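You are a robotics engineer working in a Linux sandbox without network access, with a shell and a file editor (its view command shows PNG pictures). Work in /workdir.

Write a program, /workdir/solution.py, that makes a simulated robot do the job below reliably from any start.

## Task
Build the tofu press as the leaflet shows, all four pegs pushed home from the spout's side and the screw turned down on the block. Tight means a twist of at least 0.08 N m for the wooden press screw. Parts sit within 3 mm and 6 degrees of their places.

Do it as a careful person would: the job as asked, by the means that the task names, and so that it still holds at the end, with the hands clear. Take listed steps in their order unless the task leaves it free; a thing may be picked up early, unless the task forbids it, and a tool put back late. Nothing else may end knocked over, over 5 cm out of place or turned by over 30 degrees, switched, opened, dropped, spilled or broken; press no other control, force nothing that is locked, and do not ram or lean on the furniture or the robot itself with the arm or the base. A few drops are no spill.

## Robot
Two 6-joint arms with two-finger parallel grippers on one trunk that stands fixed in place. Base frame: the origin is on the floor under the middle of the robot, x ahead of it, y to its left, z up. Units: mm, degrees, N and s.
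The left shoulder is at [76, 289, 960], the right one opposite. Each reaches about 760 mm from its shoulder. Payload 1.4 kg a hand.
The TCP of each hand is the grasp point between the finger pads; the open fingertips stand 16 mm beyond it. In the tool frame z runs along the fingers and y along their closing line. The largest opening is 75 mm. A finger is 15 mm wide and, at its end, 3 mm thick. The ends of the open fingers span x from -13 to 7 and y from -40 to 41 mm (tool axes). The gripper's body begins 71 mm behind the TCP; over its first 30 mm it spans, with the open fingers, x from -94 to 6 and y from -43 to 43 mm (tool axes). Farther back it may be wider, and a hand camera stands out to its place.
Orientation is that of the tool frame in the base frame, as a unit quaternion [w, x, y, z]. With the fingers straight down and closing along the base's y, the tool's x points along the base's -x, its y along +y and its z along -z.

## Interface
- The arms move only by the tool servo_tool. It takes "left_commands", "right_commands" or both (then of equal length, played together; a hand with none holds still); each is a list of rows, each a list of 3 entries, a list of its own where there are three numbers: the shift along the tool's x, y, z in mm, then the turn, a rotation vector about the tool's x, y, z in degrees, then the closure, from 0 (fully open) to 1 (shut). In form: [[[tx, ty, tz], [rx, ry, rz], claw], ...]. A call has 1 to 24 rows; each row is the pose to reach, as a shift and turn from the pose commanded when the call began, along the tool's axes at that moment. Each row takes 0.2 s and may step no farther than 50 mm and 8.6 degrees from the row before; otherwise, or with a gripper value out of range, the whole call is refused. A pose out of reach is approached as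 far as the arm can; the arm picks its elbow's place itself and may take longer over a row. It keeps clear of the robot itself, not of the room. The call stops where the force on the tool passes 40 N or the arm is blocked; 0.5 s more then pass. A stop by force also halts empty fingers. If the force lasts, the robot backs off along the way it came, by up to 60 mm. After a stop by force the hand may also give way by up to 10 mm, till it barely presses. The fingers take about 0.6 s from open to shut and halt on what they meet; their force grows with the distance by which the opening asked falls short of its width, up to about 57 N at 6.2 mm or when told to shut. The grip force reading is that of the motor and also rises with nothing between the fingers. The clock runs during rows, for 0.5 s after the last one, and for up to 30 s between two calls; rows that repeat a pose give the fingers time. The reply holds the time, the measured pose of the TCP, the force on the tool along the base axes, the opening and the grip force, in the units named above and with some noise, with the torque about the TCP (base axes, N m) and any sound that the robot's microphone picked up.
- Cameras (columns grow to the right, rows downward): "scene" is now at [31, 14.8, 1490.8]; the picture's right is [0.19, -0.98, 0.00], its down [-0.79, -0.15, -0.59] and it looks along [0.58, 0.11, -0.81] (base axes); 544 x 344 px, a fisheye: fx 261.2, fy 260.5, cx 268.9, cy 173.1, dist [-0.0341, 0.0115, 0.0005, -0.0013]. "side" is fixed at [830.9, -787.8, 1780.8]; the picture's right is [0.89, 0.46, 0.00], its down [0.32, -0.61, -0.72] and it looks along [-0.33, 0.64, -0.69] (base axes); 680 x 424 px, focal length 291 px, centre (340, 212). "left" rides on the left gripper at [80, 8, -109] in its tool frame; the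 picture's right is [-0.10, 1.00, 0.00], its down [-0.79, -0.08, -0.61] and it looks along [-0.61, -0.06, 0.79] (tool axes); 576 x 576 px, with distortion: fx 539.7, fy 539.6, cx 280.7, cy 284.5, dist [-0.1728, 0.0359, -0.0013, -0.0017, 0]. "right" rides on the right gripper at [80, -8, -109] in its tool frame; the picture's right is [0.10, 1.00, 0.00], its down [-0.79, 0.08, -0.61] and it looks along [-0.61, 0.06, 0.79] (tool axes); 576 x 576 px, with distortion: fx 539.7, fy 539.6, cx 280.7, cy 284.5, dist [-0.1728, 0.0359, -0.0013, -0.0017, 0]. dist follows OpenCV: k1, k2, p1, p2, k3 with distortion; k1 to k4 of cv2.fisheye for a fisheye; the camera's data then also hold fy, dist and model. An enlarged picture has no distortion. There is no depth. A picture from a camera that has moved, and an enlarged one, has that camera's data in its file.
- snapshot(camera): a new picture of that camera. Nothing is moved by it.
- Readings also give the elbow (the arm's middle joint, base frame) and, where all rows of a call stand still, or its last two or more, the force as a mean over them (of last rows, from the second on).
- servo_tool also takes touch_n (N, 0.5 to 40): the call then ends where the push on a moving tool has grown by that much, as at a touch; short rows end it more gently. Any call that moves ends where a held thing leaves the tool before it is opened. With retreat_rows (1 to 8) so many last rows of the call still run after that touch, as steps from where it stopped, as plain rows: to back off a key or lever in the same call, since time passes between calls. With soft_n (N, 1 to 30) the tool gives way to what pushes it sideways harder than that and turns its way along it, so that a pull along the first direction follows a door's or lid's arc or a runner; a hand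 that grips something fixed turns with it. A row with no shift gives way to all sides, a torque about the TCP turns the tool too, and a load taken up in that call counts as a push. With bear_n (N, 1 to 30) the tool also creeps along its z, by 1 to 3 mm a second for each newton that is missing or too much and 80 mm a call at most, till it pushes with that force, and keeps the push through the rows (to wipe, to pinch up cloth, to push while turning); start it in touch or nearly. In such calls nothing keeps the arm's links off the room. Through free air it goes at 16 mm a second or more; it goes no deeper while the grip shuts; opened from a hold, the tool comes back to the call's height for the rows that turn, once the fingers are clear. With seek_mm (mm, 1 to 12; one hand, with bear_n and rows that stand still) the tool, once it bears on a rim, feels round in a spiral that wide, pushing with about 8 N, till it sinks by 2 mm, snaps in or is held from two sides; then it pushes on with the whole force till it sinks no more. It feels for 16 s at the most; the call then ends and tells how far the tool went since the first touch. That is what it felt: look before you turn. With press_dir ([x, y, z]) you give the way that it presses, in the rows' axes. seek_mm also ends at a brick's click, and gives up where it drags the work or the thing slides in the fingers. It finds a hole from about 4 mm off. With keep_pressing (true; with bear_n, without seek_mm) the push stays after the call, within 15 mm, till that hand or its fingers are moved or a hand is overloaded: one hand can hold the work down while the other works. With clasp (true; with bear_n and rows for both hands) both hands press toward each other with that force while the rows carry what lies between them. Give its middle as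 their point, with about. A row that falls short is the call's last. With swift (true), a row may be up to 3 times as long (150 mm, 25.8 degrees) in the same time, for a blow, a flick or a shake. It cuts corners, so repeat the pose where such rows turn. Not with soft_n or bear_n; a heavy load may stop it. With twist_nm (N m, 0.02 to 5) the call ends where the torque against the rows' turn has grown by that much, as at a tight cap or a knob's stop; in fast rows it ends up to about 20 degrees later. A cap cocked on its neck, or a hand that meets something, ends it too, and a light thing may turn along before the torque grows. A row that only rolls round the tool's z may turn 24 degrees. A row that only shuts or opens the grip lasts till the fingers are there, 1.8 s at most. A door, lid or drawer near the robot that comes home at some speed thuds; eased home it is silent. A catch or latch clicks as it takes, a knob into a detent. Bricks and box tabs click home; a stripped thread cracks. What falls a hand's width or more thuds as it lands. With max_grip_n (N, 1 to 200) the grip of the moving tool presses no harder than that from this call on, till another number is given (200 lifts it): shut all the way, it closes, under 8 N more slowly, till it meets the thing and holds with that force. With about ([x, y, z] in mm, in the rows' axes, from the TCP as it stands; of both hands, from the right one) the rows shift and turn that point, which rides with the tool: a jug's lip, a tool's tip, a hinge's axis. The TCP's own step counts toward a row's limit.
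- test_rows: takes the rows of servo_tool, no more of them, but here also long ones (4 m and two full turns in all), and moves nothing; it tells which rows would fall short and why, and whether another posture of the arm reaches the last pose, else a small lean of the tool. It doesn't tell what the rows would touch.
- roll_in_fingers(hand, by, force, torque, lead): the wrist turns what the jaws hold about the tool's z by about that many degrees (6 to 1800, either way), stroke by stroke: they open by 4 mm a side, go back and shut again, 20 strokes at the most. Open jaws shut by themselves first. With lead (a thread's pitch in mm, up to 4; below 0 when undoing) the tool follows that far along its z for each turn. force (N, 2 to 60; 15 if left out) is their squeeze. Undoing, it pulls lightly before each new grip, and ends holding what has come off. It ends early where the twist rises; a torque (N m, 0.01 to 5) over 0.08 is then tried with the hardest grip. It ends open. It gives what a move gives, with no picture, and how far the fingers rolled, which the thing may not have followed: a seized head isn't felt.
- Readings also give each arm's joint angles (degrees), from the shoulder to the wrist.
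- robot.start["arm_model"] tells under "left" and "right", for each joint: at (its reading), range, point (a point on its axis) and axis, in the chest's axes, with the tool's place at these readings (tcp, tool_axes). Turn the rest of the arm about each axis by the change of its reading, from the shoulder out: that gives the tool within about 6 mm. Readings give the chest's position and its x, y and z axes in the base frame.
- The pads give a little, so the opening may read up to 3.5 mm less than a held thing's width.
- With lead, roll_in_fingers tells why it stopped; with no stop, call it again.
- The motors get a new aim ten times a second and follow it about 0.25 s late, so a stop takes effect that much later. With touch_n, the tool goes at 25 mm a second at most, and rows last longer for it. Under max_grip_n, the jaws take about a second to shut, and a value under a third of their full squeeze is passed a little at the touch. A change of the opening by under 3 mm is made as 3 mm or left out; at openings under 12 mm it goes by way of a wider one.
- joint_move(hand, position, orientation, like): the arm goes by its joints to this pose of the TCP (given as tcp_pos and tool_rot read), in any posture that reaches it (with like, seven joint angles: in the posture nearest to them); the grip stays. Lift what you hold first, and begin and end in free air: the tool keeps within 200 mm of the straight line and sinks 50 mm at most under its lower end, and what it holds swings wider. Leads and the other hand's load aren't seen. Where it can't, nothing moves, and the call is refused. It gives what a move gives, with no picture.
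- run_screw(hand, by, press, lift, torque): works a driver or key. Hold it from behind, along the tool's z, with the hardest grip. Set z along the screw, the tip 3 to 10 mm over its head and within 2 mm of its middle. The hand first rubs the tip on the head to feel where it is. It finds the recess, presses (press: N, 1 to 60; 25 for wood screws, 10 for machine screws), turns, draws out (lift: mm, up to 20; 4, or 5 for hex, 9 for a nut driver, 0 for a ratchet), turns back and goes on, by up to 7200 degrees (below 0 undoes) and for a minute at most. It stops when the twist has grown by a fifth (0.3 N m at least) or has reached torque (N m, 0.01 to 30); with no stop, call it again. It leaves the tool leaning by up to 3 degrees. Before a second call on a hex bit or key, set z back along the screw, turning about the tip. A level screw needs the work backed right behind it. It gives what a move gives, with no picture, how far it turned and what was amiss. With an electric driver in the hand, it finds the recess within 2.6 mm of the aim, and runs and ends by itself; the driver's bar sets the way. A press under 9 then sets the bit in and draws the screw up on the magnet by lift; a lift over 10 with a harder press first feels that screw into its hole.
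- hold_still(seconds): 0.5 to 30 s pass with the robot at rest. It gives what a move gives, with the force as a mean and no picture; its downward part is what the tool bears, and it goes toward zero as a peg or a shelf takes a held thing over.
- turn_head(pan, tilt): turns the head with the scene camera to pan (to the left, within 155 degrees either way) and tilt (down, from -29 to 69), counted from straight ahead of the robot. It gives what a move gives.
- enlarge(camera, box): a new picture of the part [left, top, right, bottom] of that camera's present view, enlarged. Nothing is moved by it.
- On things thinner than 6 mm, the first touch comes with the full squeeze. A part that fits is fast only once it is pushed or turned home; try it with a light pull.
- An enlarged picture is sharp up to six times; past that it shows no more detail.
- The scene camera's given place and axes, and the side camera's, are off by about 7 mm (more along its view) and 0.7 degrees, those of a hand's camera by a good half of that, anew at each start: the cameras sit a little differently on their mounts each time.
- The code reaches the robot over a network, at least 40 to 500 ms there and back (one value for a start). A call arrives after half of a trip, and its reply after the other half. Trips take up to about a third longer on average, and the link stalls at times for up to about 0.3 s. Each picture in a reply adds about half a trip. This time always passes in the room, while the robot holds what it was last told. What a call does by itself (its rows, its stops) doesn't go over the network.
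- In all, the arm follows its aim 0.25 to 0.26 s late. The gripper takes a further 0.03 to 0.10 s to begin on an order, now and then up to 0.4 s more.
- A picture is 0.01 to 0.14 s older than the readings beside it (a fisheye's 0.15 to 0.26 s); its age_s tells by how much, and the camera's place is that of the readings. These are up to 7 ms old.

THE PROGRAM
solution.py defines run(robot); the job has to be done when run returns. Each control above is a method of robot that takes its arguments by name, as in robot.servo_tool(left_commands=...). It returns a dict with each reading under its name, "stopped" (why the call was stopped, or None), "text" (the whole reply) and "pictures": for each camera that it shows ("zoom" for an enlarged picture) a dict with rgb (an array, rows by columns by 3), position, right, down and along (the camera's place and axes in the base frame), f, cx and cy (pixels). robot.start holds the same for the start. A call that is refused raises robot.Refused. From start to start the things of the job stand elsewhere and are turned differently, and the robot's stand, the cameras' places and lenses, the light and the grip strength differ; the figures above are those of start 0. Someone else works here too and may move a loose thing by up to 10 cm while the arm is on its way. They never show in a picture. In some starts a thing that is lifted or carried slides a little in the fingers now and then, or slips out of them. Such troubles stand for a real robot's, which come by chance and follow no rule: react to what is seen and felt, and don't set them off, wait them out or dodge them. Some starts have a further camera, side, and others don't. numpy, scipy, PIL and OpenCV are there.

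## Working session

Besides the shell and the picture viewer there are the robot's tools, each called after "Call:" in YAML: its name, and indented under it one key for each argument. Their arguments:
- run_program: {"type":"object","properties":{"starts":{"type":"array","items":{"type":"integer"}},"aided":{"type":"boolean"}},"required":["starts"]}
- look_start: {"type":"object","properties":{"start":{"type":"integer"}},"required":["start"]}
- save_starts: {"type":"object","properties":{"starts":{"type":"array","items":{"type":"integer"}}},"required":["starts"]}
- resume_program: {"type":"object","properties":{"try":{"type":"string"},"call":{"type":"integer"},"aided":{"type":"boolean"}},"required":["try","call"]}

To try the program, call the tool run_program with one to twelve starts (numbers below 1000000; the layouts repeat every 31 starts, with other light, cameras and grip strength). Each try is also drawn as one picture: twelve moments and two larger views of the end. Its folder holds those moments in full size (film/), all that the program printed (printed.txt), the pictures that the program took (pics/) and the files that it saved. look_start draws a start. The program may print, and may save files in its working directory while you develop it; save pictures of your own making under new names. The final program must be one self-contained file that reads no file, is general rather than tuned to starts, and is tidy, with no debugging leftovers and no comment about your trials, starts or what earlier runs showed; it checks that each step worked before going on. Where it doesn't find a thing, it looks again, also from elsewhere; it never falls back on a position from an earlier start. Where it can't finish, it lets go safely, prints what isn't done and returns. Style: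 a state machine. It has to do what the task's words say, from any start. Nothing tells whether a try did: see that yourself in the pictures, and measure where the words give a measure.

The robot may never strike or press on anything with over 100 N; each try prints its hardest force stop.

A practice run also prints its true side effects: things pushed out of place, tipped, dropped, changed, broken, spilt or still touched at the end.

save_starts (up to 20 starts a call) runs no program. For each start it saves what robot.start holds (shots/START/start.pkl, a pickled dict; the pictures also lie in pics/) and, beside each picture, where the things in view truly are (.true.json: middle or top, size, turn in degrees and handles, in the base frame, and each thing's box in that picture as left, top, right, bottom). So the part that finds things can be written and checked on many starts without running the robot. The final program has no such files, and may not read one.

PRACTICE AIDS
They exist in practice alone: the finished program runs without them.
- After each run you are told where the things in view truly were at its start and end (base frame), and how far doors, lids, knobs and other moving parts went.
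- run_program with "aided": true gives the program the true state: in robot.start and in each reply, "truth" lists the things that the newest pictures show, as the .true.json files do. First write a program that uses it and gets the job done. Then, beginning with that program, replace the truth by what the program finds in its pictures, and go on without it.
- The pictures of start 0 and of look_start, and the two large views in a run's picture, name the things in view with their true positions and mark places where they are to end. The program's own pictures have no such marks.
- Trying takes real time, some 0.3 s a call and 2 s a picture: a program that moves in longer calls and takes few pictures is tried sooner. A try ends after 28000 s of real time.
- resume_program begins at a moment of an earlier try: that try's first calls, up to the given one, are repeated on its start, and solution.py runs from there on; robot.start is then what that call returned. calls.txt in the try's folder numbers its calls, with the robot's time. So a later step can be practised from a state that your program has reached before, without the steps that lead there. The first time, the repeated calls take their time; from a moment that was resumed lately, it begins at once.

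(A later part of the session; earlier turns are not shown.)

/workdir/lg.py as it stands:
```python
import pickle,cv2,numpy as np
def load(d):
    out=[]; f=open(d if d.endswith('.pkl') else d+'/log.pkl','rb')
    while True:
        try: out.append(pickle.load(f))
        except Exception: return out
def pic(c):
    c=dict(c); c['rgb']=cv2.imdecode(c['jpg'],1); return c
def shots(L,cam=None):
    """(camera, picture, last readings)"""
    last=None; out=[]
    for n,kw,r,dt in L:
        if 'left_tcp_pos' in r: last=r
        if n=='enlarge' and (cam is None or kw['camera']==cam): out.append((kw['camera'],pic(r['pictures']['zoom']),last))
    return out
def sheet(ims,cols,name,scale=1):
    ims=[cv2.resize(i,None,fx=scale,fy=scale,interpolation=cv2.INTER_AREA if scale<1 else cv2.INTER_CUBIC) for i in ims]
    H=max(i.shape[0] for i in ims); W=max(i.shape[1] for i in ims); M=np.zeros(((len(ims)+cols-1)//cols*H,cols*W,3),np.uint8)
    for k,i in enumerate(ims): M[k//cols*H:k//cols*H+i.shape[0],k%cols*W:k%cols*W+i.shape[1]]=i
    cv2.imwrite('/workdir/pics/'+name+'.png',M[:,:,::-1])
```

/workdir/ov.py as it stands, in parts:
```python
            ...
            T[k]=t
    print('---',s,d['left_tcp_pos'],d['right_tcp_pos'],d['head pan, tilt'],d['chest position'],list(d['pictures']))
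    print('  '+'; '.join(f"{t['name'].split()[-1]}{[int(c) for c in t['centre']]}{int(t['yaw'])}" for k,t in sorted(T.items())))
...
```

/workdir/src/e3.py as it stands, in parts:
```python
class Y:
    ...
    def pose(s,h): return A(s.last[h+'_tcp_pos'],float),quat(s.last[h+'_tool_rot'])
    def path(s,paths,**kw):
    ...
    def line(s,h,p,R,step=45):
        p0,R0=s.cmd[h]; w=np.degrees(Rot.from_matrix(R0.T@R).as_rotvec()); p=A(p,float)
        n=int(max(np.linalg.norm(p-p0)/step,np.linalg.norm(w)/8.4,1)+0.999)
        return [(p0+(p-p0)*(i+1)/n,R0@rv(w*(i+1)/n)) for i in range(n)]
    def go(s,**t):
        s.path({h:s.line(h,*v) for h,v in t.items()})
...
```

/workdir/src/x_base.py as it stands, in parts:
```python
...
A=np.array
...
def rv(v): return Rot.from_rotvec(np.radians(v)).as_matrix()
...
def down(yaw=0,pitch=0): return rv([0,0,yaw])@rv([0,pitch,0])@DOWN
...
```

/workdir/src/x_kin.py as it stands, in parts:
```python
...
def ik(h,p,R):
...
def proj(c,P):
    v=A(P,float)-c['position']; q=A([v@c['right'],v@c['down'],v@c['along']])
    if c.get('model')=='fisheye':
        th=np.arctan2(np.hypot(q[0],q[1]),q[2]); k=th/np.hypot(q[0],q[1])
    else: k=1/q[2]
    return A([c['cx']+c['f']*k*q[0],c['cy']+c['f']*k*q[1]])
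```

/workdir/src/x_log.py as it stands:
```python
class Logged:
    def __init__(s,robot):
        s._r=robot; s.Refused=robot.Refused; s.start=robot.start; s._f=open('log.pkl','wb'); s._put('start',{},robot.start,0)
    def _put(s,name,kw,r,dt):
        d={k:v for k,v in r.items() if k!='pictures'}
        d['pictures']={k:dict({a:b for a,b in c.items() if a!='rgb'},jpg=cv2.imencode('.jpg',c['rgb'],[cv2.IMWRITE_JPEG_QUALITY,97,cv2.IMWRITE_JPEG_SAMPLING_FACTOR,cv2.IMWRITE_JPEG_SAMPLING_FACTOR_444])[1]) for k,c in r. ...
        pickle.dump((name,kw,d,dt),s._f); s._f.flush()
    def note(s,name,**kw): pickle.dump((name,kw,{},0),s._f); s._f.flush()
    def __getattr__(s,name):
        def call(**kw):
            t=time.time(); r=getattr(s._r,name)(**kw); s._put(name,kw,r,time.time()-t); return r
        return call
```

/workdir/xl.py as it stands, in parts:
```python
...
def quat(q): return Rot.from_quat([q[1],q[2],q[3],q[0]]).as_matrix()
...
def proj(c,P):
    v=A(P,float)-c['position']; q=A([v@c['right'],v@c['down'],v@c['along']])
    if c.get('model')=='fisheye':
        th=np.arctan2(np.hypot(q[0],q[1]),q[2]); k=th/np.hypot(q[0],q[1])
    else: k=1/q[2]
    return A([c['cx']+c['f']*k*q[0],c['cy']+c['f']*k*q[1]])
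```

View /workdir/pics/m.png

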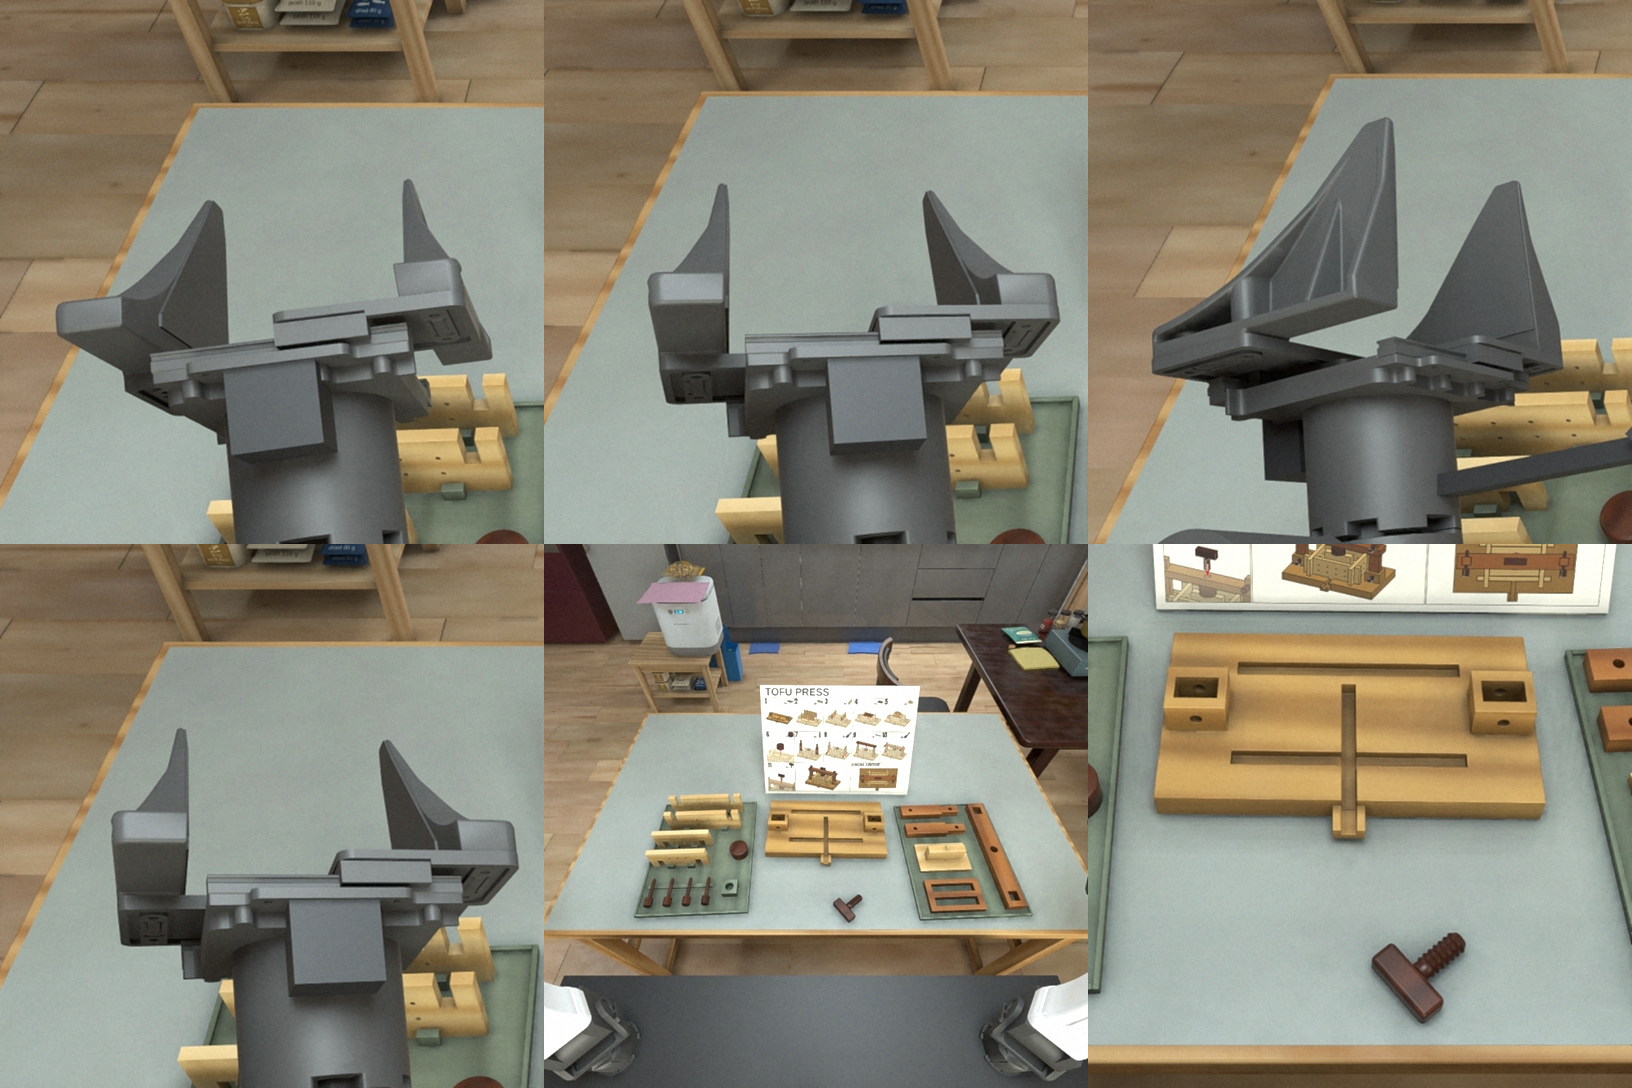

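```bash
cd /workdir; sed -n '/^class Y/,/^def run/p' src/e3.py | head -n -1 > src/x_y.py; cat > src/e4.py <<'E'
def run(robot):
    robot=Logged(robot); x=Y(robot)
    park={'left':([250,500,1000],down(10)),'right':([250,-500,1000],down(-10))}
    x.go(**park)
    robot.turn_head(pan=0,tilt=52)
    r=robot.snapshot(camera='scene'); c=r['pictures']['scene']
    b=[t for t in r['truth'] if 'base' in t['name']][0]; B=A(b['centre']); yaw=b['yaw']+90
    ex=rv([0,0,yaw])[:,0]; S=B-ex*86; S[2]=760
    h='right'; R=down(yaw,-35)
    def rep(tag):
        p,_=x.pose(h); print(tag,np.round(p-x.cmd[h][0],1),np.round(p,1),x.last[h+'_force'],x.last[h+'_ft_torque'],x.last[h+'_gripper_width'],x.last[h+'_grasp_force'])
    x.go(right=(S+[-15,0,90],R)); rep('above'); robot.enlarge(camera=h,box=[0,0,576,576])
    x.path({h:x.line(h,S+[-8,0,-40],R,step=10)},touch_n=5); rep('touch'); print(x.last['text'][:300])
    p=x.cmd[h][0].copy()
    for d in [0,5,10,20,30,10,0,-5]:
        x.path({h:[(p-[0,0,d],R)]*3}); rep('press %d'%d)
    robot.enlarge(camera=h,box=[0,0,576,576])
    x.claw[h]=1; x.path({h:[x.cmd[h]]*3}); rep('shut'); robot.enlarge(camera=h,box=[0,0,576,576])
    p=x.cmd[h][0].copy()
    for d in [5,10,20,40,90]:
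        x.path({h:x.line(h,p-ex*d,R,step=12)}); rep('pull %d'%d)
    robot.enlarge(camera=h,box=[0,0,576,576])
    x.claw[h]=0; x.path({h:[x.cmd[h]]*3})
    x.go(right=(x.cmd[h][0]+[-20,0,120],R))
    # side views of the right fingers from the left camera
    x.go(right=([330,-60,1000],down(90,-90)))
    for k,roll in enumerate([0,-90]):
        R=down(60,-90)@rv([0,0,roll]); p=A([350,0,1000.]); print(ik('right',p,R)); x.go(right=(p,R))
        u=proj(c,p+R@[-30,0,-35]); robot.enlarge(camera='scene',box=[int(u[0]-40),int(u[1]-40),int(u[0]+40),int(u[1]+40)])
    ray=p-[31,15,1490]; ray/=np.linalg.norm(ray); z=A([0.3,1,0]); z-=ray*(z@ray); z/=np.linalg.norm(z)
    for R in [np.c_[ray,np.cross(z,ray),z],np.c_[np.cross(ray,z),ray,z],np.c_[np.cross(-ray,z),-ray,z]]:
        print(ik('right',p,R))
        if ik('right',p,R)[1]>0:
            x.go(right=(p,down(60,-90))); x.go(right=(p,R))
            u=proj(c,p+R@[-30,0,-35]); robot.enlarge(camera='scene',box=[int(u[0]-40),int(u[1]-40),int(u[0]+40),int(u[1]+40)])
    x.go(right=([300,-200,1000],down(0,-30)))
E
cat src/x_base.py src/x_kin.py src/x_log.py src/x_y.py src/e4.py > solution.py
```

```text
(no output)
```

Call:
run_program:
  starts: [13]
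  aided: true

```text
start 13: the program ran to its end; ended at 59 s after 37 calls; force stops 0; side effects: none; picture: runs/006_start13/film.png
truly, at the start (base frame, mm): tofu press base middle [573.0, -50.0, 771.0], turned -89.0 degrees; long side board middle [670.0, 275.0, 781.0], turned -90.0 degrees; long side board middle [615.0, 275.0, 781.0], turned -90.0 degrees; short end board middle [560.0, 320.0, 777.0], turned -90.0 degrees; short end board middle [505.0, 320.0, 777.0], turned -90.0 degrees; slatted drain grate middle [414.0, -316.0, 755.0], turned -91.0 degrees; press lid middle [517.0, -317.0, 776.0], turned -91.0 degrees; round pressure block middle [359.0, 53.0, 753.0], turned -94.0 degrees; press upright middle [662.0, -322.0, 757.0], turned -1.0 degrees; press upright middle [600.0, -321.0, 757.0], turned -1.0 degrees; cross beam middle [525.0, -450.0, 758.0], turned -1.0 degrees; locking peg middle [425.0, 377.0, 755.0], turned -90.0 degrees; locking peg middle [425.0, 333.0, 755.0], turned -90.0 degrees; locking peg middle [425.0, 289.0, 755.0], turned -90.0 degrees; locking peg middle [425.0, 245.0, 755.0], turned -90.0 degrees; wooden press screw middle [479.0, 513.0, 749.0], turned -157.0 degrees
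truly, at the end (base frame, mm): tofu press base middle [498.0, -60.0, 771.0], turned -92.0 degrees; long side board middle [670.0, 275.0, 781.0], turned -90.0 degrees; long side board middle [615.0, 275.0, 781.0], turned -90.0 degrees; short end board middle [560.0, 320.0, 777.0], turned -90.0 degrees; short end board middle [505.0, 320.0, 777.0], turned -90.0 degrees; slatted drain grate middle [414.0, -316.0, 755.0], turned -91.0 degrees; press lid middle [517.0, -317.0, 776.0], turned -91.0 degrees; round pressure block middle [359.0, 53.0, 753.0], turned -94.0 degrees; press upright middle [662.0, -322.0, 757.0], turned -1.0 degrees; press upright middle [600.0, -321.0, 757.0], turned -1.0 degrees; cross beam middle [525.0, -450.0, 758.0], turned -1.0 degrees; locking peg middle [425.0, 377.0, 755.0], turned -90.0 degrees; locking peg middle [425.0, 333.0, 755.0], turned -90.0 degrees; locking peg middle [425.0, 289.0, 755.0], turned -90.0 degrees; locking peg middle [425.0, 245.0, 755.0], turned -90.0 degrees; wooden press screw middle [479.0, 513.0, 749.0], turned -157.0 degrees
 12 (right hand): the force on the tool changed by as much as was asked; the commanded pose now lies on the row's line, as far along as the tool got
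touch [0. 0. 0.] [479.3 -48.7 761.2] [-1.8, -0.6, 1.5] [-0.04, 0.01, -0.04] 75.0 0.0
clock: 13.3
left_tcp_pos: [248.7, 500.9, 1001.6]
left_tool_rot: [0.001, -0.089, 0.996, 0.008]
left_force: [-0.2, 1.1, -0.5]
left_ft_torque: [-0.02, -0.03, 0.05]
left_gripper_width: 75.0
left_grasp_force: 0.0
left_joint angles: [-41.6, 8.2, 0.0, 90.8, 80.3, 90.7, -31.4]
left_elbow: [103.0, 337.8, 122
press 0 [-1.1  0.1  0.4] [478.2 -48.6 761.6] [-1.8, -0.3, 0.1] [0.02, 0.04, 0.01] 75.0 0.1
press 5 [-1.  -0.3  4.8] [478.3 -49.  761. ] [-2.7, -2.0, 1.8] [0.06, 0.02, 0.04] 74.9 0.1
press 10 [-1.1 -0.2  9.4] [478.2 -48.9 760.6] [-3.2, -2.1, 4.6] [0.14, 0.05, 0.1] 74.9 0.0
press 20 [-1.1 -0.2 18.5] [478.2 -48.9 759.7] [-6.8, -3.9, 10.1] [0.32, 0.06, 0.15] 74.8 0.0
press 30 [-0.5 -0.6 27.7] [478.8 -49.3 758.9] [-9.0, -6.0, 15.0] [0.44, 0.08, 0.24] 74.6 0.1
press 10 [-0.4 -0.2  9.6] [478.9 -48.9 760.8] [-3.7, -1.9, 5.9] [0.2, 0.02, 0.11] 74.8 0.1
press 0 [-0.4  0.   0.2] [478.9 -48.7 761.4] [-1.9, -1.5, 1.7] [0.05, -0.02, 0.06] 74.9 0.1
press -5 [-0.5  0.2 -4.3] [478.8 -48.5 761.9] [0.2, 0.3, -1.2] [-0.01, -0.02, 0.0] 75.0 0.1
shut [-1.7  2.1 -4.2] [477.6 -46.6 762. ] [0.0, 0.4, -0.3] [0.06, -0.02, 0.34] 25.9 59.5
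pull 5 [ 2.8  3.3 -3.9] [477.1 -45.5 762.3] [2.6, 1.7, -0.1] [-0.11, 0.15, 0.36] 25.9 60.2
pull 10 [ 7.   4.1 -3.8] [476.3 -44.8 762.4] [6.0, 2.3, 0.2] [-0.31, 0.32, 0.38] 25.9 59.8
pull 20 [12.2  4.2 -3.7] [471.5 -44.8 762.5] [6.1, 3.5, 0.1] [-0.44, 0.23, 0.37] 25.9 60.0
pull 40 [13.5  3.3 -3.7] [452.8 -46.1 762.5] [6.6, 1.9, -0.8] [0.01, 0.08, 0.35] 25.9 59.5
pull 90 [10.8  1.2 -4.4] [400.1 -49.1 761.8] [3.5, 1.4, 0.0] [0.03, -0.16, 0.16] 25.9 60.2
(array([ 3.70189556e+01, -2.58582185e+00,  1.51787807e+02, -5.92019854e+01,
        6.70189556e+01, -4.96709222e-15]), np.float64(23.2121927040437))
(array([ 46.525725  ,   6.89134184, 158.56919495, -75.4605368 ,
        76.525725  , -90.        ]), np.float64(12.539463203220663))
(array([ 31.31651958,   9.29567909, 152.53614942, -81.03296883,
        44.31065346, -25.92442708]), np.float64(6.9670311748271985))
(array([  34.39512667,   27.55390564,  154.94737439, -101.23613044,
         47.35166926, -116.59339904]), np.float64(-13.236130436791228))
(array([ 23.86007636,  20.68137976, 141.89398066, -83.28028955,
        36.96549134,  66.05311804]), np.float64(4.719710454147929))
```

```bash
cd /workdir; cat > fv.py <<'E'
from lg import *
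from xl import *
L=load('runs/006_start13'); S=shots(L,'scene'); ims=[]
for cam,c,last in S[-2:]:
    p=A(last['right_tcp_pos']); R=quat(last['right_tool_rot']); ray=p-c['position']; print(R.T@ray/np.linalg.norm(ray))
    a=0 if abs((R.T@ray)[0])<abs((R.T@ray)[1]) else 1
    o=[0,0,0]; o[1-a]=(-37.5*np.sign((R.T@ray)[1]) if a==0 else -3)
    U,V=np.meshgrid(np.arange(-110,110,.25),np.arange(40,-140,-.25))
    P=np.zeros(U.shape+(3,))+o; P[...,a]=U; P[...,2]=V; W=P@R.T+p-c['position']
    u=c['cx']+c['f']*(W@c['right'])/(W@c['along']); v=c['cy']+c['f']*(W@c['down'])/(W@c['along'])
    im=cv2.remap(c['rgb'],u.astype('f'),v.astype('f'),cv2.INTER_CUBIC)
    for k in range(-100,101,20): cv2.line(im,((k+110)*4,0),((k+110)*4,720),(255,0,0),1); cv2.putText(im,str(k),((k+110)*4,12),0,.4,(255,255,0))
    for k in range(-120,41,20): cv2.line(im,(0,(40-k)*4),(880,(40-k)*4),(255,0,0),1); cv2.putText(im,str(k),(0,(40-k)*4),0,.4,(255,255,0))
    ims.append(im)
sheet(ims,2,'m')
E
python3 fv.py
```

```text
[9.99573319e-01 5.29047428e-04 2.92044613e-02]
[ 0.01997568 -0.99944219  0.02676356]
```

View /workdir/pics/m.png

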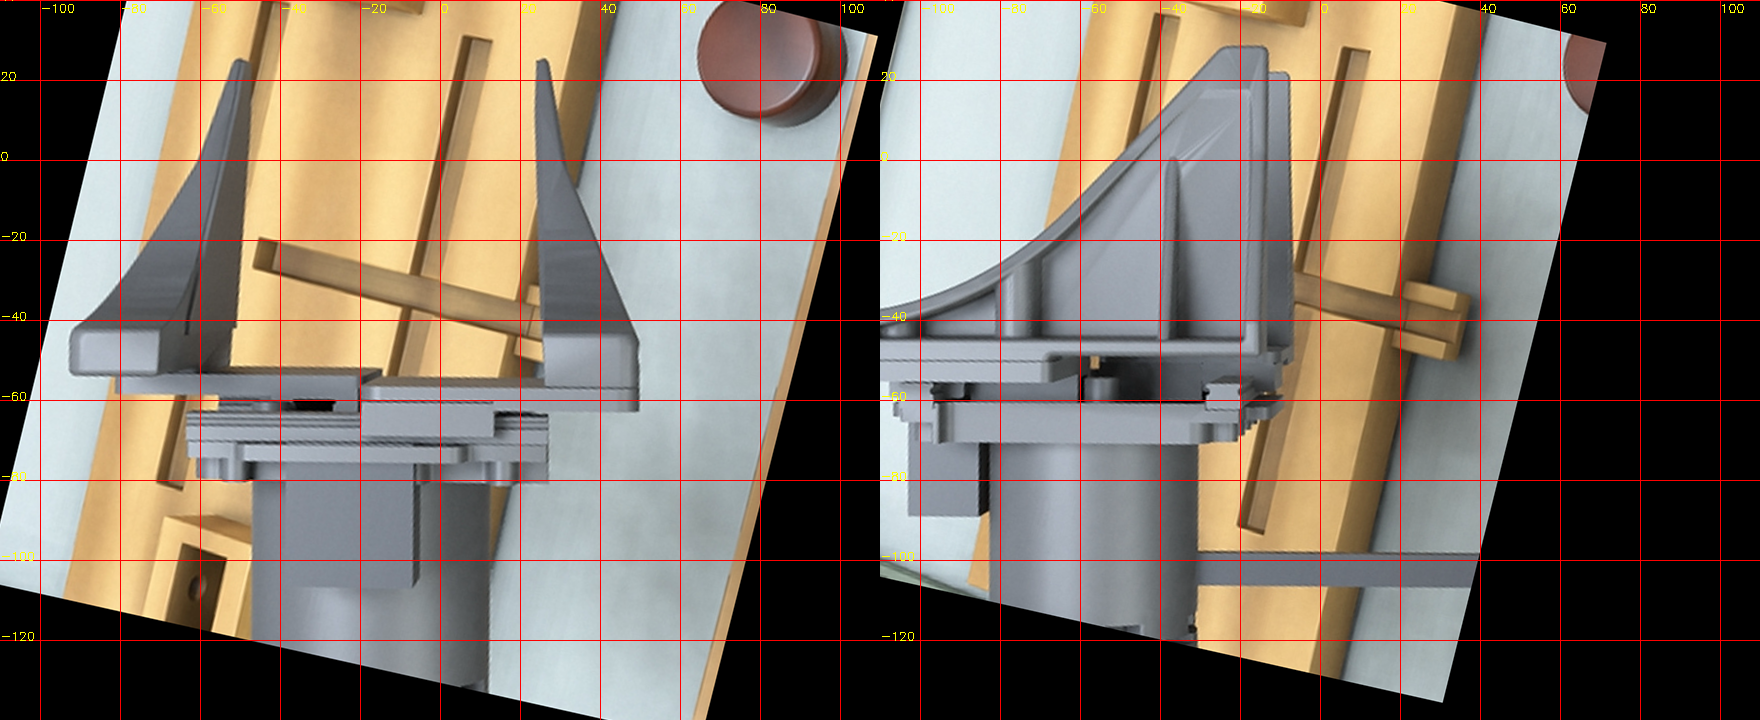

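```bash
cd /workdir
cat > src/10_geometry.py <<'E'
import itertools

import cv2
import numpy as np
from scipy.spatial.transform import Rotation

cv2.setNumThreads(1)
EYE = np.eye(3)
EX, EY, EZ = EYE


# ---------------------------------------------------------------- rigid motions

def vec(*values):
    return np.array(values, float)


def unit(v):
    return v / np.maximum(np.linalg.norm(v, axis=-1, keepdims=True), 1e-9)


def turn(v):
    """Rotation matrix of a rotation vector in degrees."""
    return cv2.Rodrigues(np.radians(np.asarray(v, float)))[0]


def turn_of(R):
    """Rotation vector, in degrees, of a rotation matrix."""
    return np.degrees(Rotation.from_matrix(R[..., :3, :3]).as_rotvec())


def frame(p=(0, 0, 0), R=EYE):
    T = np.eye(4)
    T[:3, :3], T[:3, 3] = R, p
    return T


def inverse(T):
    return frame(-T[:3, :3].T @ T[:3, 3], T[:3, :3].T)


def carry(T, points):
    return points @ T[:3, :3].T + T[:3, 3]


def shifted(T, v):
    return frame(T[:3, 3] + v, T[:3, :3])


def turned(T, v, pivot=None):
    pivot = T[:3, 3] if pivot is None else pivot
    R = turn(v)
    return frame(pivot + R @ (T[:3, 3] - pivot), R @ T[:3, :3])


def gap(a, b):
    """Shift and turn that lead from pose a to pose b."""
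    return b[:3, 3] - a[:3, 3], turn_of(b[:3, :3] @ a[:3, :3].T)


def between(a, b, share):
    shift, rot = gap(a, b)
    return shifted(turned(a, rot * share), shift * share)


def skew(v):
    return np.array([[0, -v[2], v[1]], [v[2], 0, -v[0]], [-v[1], v[0], 0.0]])


def heading(v):
    return np.degrees(np.arctan2(v[1], v[0]))


def length(v):
    return float(np.linalg.norm(v))


# ---------------------------------------------------------------- shapes

def box(x, y, z):
    """Corners of a box; a single number stands for a span about zero."""
    return np.array([(-s, s) if np.isscalar(s) else sorted(s) for s in (x, y, z)], float).T


class Shape:
    """Boxes less cut-out boxes, with round rods and the rims of drilled holes.

    A rod is (axis, start point, length, radius at the start, radius at the end);
    a rim is (axis, centre, radius, sign of the face's normal).
    """
    STEP = 1.5

    def __init__(self, tint, add=(), cut=(), rods=(), rims=(), rounding=0.0):
        self.tint, self.rods, self.rounding = tint, rods, rounding
        self.boxes = np.zeros((0, 2, 3))
        rows = self._carve(np.array(add), np.array(cut).reshape(-1, 2, 3)) if add else []
        for axis, centre, radius, sign in rims:
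            rows.append(self._circle(axis, centre, radius, sign, -1))
        self.hull = list(self.boxes)
        for axis, start, size, r0, r1 in rods:
            end = start + EYE[axis] * size
            for point, radius, sign in ((start, r0, -1), (end, r1, 1)):
                if not any(a == axis and length(s + EYE[a] * n * (sign < 0) - point) < 0.1
                           and abs((q1 if sign < 0 else q0) - radius) < 0.1 for a, s, n, q0, q1 in rods):
                    rows.append(self._circle(axis, point, radius, sign, 1))
            side = (1 - EYE[axis]) * max(r0, r1)
            self.hull.append(np.array([start - side, end + side]))
        self.hull = np.array(self.hull)
        self.lo, self.hi = self.hull[:, 0].min(0), self.hull[:, 1].max(0)
        self.corners = np.array(list(itertools.product(*zip(self.lo, self.hi))))
        self.edges = np.vstack(rows)

    @staticmethod
    def _rows(points, tangent, first, second, convex):
        """Edge samples: point, tangent, both faces' normals, convexity, running number."""
        rows = np.zeros((len(points), 14))
        rows[:, 0:3], rows[:, 3:6], rows[:, 6:9], rows[:, 9:12] = points, tangent, first, second
        rows[:, 12], rows[:, 13] = convex, np.arange(len(points))
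        return rows

    def _circle(self, axis, centre, radius, sign, outward):
        angle = np.linspace(0, 2 * np.pi, int(2 * np.pi * radius / self.STEP), endpoint=False)[:, None]
        radial = np.cos(angle) * EYE[(axis + 1) % 3] + np.sin(angle) * EYE[(axis + 2) % 3]
        return self._rows(centre + radius * radial, np.cross(EYE[axis], radial), sign * EYE[axis], outward * radial, 1)

    def _carve(self, add, cut):
        grid = [np.unique(np.concatenate([add[:, :, a].ravel(), cut[:, :, a].ravel()])) for a in range(3)]
        middles = np.stack(np.meshgrid(*[(g[1:] + g[:-1]) / 2 for g in grid], indexing="ij"), -1)[..., None, :]
        full = (((middles > add[:, 0]) & (middles < add[:, 1])).all(-1).any(-1)
                & ~((middles > cut[:, 0]) & (middles < cut[:, 1])).all(-1).any(-1))
        todo, boxes = full.copy(), []
        while todo.any():
            lo = np.argwhere(todo)[0]
            hi = lo + 1
            for a in (1, 0, 2):
                for end, step in ((hi, 1), (lo, -1)):
                    while 0 <= end[a] + step <= full.shape[a]:
                        end[a] += step
                        if not full[tuple(map(slice, lo, hi))].all():
                            end[a] -= step
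                            break
            todo[tuple(map(slice, lo, hi))] = False
            boxes.append([[grid[a][end[a]] for a in range(3)] for end in (lo, hi)])
        self.boxes = np.array(boxes)
        rows, padded = [], np.pad(full, 1)
        for a in range(3):
            b, c = (a + 1) % 3, (a + 2) % 3
            cells = padded.transpose(a, b, c)[1:-1]
            for j, k in itertools.product(range(len(grid[b])), range(len(grid[c]))):
                around = cells[:, j:j + 2, k:k + 2].reshape(-1, 4)
                for code, run in itertools.groupby(range(len(around)), lambda i: tuple(around[i])):
                    run = list(run)
                    if sum(code) not in (1, 3):
                        continue
                    convex = sum(code) == 1
                    odd, sign = code.index(convex), -1 if convex else 1
                    along = np.arange(grid[a][run[0]] + 1 + self.rounding,
                                      grid[a][run[-1] + 1] - 0.99 - self.rounding, self.STEP)
                    points = along[:, None] * EYE[a] + grid[b][j] * EYE[b] + grid[c][k] * EYE[c]
                    rows.append(self._rows(points, EYE[a], sign * (odd // 2 * 2 - 1) * EYE[b],
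                                           sign * (odd % 2 * 2 - 1) * EYE[c], convex))
        return rows

    def outline(self, eye):
        """Edge samples that face an eye given in the shape's frame; column 12 then marks outline edges."""
        rows = self.edges
        sight = unit(eye - rows[:, :3])
        first, second = (sight * rows[:, 6:9]).sum(1), (sight * rows[:, 9:12]).sum(1)
        convex = rows[:, 12] > 0
        crease = np.minimum(first, second) > 0.06
        keep = np.where(convex, np.maximum(first, second) > 0.06, crease)
        if self.rounding:
            keep &= ~crease
        rows = rows[keep]
        rows[:, 12] = ~crease[keep]
        parts = [rows]
        for axis, start, size, r0, r1 in self.rods:
            away = (eye - start) * (1 - EYE[axis])
            if length(away) < 1.5 * max(r0, r1):
                continue
            share = np.arange(0.75, size, self.STEP)[:, None] / size
            cosine = (r0 + r1) / 2 / length(away)
            for sign in (-1, 1):
                normal = unit(away) * cosine + sign * np.sqrt(1 - cosine ** 2) * np.cross(EYE[axis], unit(away))
                points = start + share * size * EYE[axis] + (r0 + share * (r1 - r0)) * normal
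                parts.append(self._rows(points, unit(size * EYE[axis] + (r1 - r0) * normal), normal, normal, 1))
        return np.vstack(parts)

    def hides(self, eye, points):
        """Which of the points this shape hides from the eye, all in the shape's frame."""
        rays = (points - eye).astype(np.float32)
        rays[np.abs(rays) < 1e-6] = 1e-6
        hidden = np.zeros(len(points), bool)
        near = np.flatnonzero(pierced(np.array([[self.lo, self.hi]]) - eye, rays))
        rays = rays[near]
        if len(self.boxes):
            hidden[near] = pierced(self.boxes - eye, rays)
        for axis, start, size, r0, r1 in self.rods:
            flat, offset = rays * (1 - EYE[axis]), (eye - start) * (1 - EYE[axis])
            a, b = (flat * flat).sum(1), flat @ offset
            root = b * b - a * (offset @ offset - (min(r0, r1) - 0.2) ** 2)
            spread = np.sqrt(np.maximum(root, 0))
            ends = (start[axis] + vec(0, size)[:, None] - eye[axis]) / rays[:, axis]
            enter, leave = np.maximum((-b - spread) / a, ends.min(0)), np.minimum((-b + spread) / a, ends.max(0))
            hidden[near] |= (root > 0) & (enter < leave) & (enter < 1) & (leave > 0)
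        return hidden

    def distance(self, points):
        """Distance of points from the shape's solid, below zero inside."""
        best = np.full(len(points), np.inf)
        for lo, hi in self.boxes:
            best = np.minimum(best, outside(np.maximum(lo - points, points - hi)))
        for axis, start, size, r0, r1 in self.rods:
            offset = points - start
            radial = np.linalg.norm(offset * (1 - EYE[axis]), axis=1) - max(r0, r1)
            best = np.minimum(best, outside(np.c_[radial, np.maximum(-offset[:, axis], offset[:, axis] - size)]))
        return best


def outside(excess):
    return np.sqrt((np.maximum(excess, 0) ** 2).sum(1)) + np.minimum(excess.max(1), 0)


def pierced(boxes, rays):
    """Which rays from the origin meet one of the boxes before their end."""
    enter, leave = np.float32(0), np.float32(1)
    for a in range(3):
        slope = 1 / rays[:, a, None]
        t0, t1 = slope * boxes[:, 0, a].astype(np.float32), slope * boxes[:, 1, a].astype(np.float32)
        enter, leave = np.maximum(enter, np.minimum(t0, t1)), np.minimum(leave, np.maximum(t0, t1))
    return (enter < leave).any(1)
E
cat > src/20_parts.py <<'E'


# ---------------------------------------------------------------- the kit
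# Each part's frame has z up as it sits in the finished press, x away from the spout
# and y along the base. A peg's x runs from its head to its tip.

BOTH = (-1, 1)
GROOVE_X, SLOT_Y, SOCKET_Y = 46.0, 71.0, 125.0

BASE = Shape(
    "honey",
    add=[box(85, 155, (0, 24)), box((-108, -85), 12, (10, 24))]
    + [box(19, (s * 100, s * 150), (24, 62)) for s in BOTH],
    cut=[box((s * 39.5, s * 52.5), 96.5, (16, 24)) for s in BOTH]
    + [box(11, (s * 107, s * 143), (16, 62)) for s in BOTH] + [box((-108, 30), 6, (14, 24))],
    rims=[(0, vec(-19, s * SOCKET_Y, 43), 5, -1) for s in BOTH])
LONG_BOARD = Shape(
    "pale", add=[box(6, 95, (0, 68))], cut=[box(6, (s * 64.3, s * 77.7), (34, 68)) for s in BOTH],
    rims=[(0, vec(6 * s, y, z), 2, s) for s in BOTH for y in (-45, -15, 15, 45) for z in (23.1, 43.1)])
END_BOARD = Shape(
    "pale", add=[box(70, 6, (0, 60))], cut=[box((s * 39.3, s * 52.7), 6, (0, 30)) for s in BOTH],
    rims=[(1, vec(x, 6 * s, z), 2, s) for s in BOTH for x in (-20, 0, 20) for z in (16.1, 37.1)])
GRATE = Shape("brown", add=[box(39, 64, (0, 16))], cut=[box((s * 7, s * 27), 50, (0, 16)) for s in BOTH])
LID = Shape("pale", add=[box(39, 64, (0, 10)), box(10, 45, (10, 48))],
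            rods=[(2, vec(0, 0, 48), 8, 5, 5), (2, vec(0, 0, 56), 3, 5, 3.5)])
BLOCK = Shape("red", rods=[(2, vec(0, 0, 0), 26, 23, 23)])
UPRIGHT = Shape("brown", add=[box(10, 17, (0, 110)), box(10, 10, (110, 158))],
                rims=[(0, vec(10 * s, 0, z), 5, s) for s in BOTH for z in (27, 137)])
BEAM = Shape("brown", add=[box(21, 150, (0, 22))], cut=[box(11, (s * 114, s * 136), (0, 22)) for s in BOTH],
             rims=[(2, vec(0, 0, 11 + 11 * s), 9.5, s) for s in BOTH])
PEG = Shape("red", rods=[(0, vec(0, 0, 0), 22, 8.7, 8.7), (0, vec(22, 0, 0), 42, 4.3, 4.3),
                         (0, vec(64, 0, 0), 6, 4.3, 2.8)])
SCREW = Shape("red", add=[box(9, 29, (42, 64))], rounding=2.0,
              rods=[(2, vec(0, 0, 0), 4, 5, 8), (2, vec(0, 0, 4), 38, 8, 8)])
E
cat > build.sh <<'E'
#!/bin/bash
cd /workdir; cat src/[0-9]*.py > prog.py
E
chmod +x build.sh; ./build.sh; python3 -c "
import time;t=time.time()
from prog import *
print(time.time()-t)
for s in [BASE,LONG_BOARD,END_BOARD,GRATE,LID,BLOCK,UPRIGHT,BEAM,PEG,SCREW]: print(len(s.boxes),len(s.edges))"
```

```text
0.7650177478790283
33 4215
4 1066
4 854
5 1296
2 990
0 192
2 686
5 1374
0 101
1 273
```

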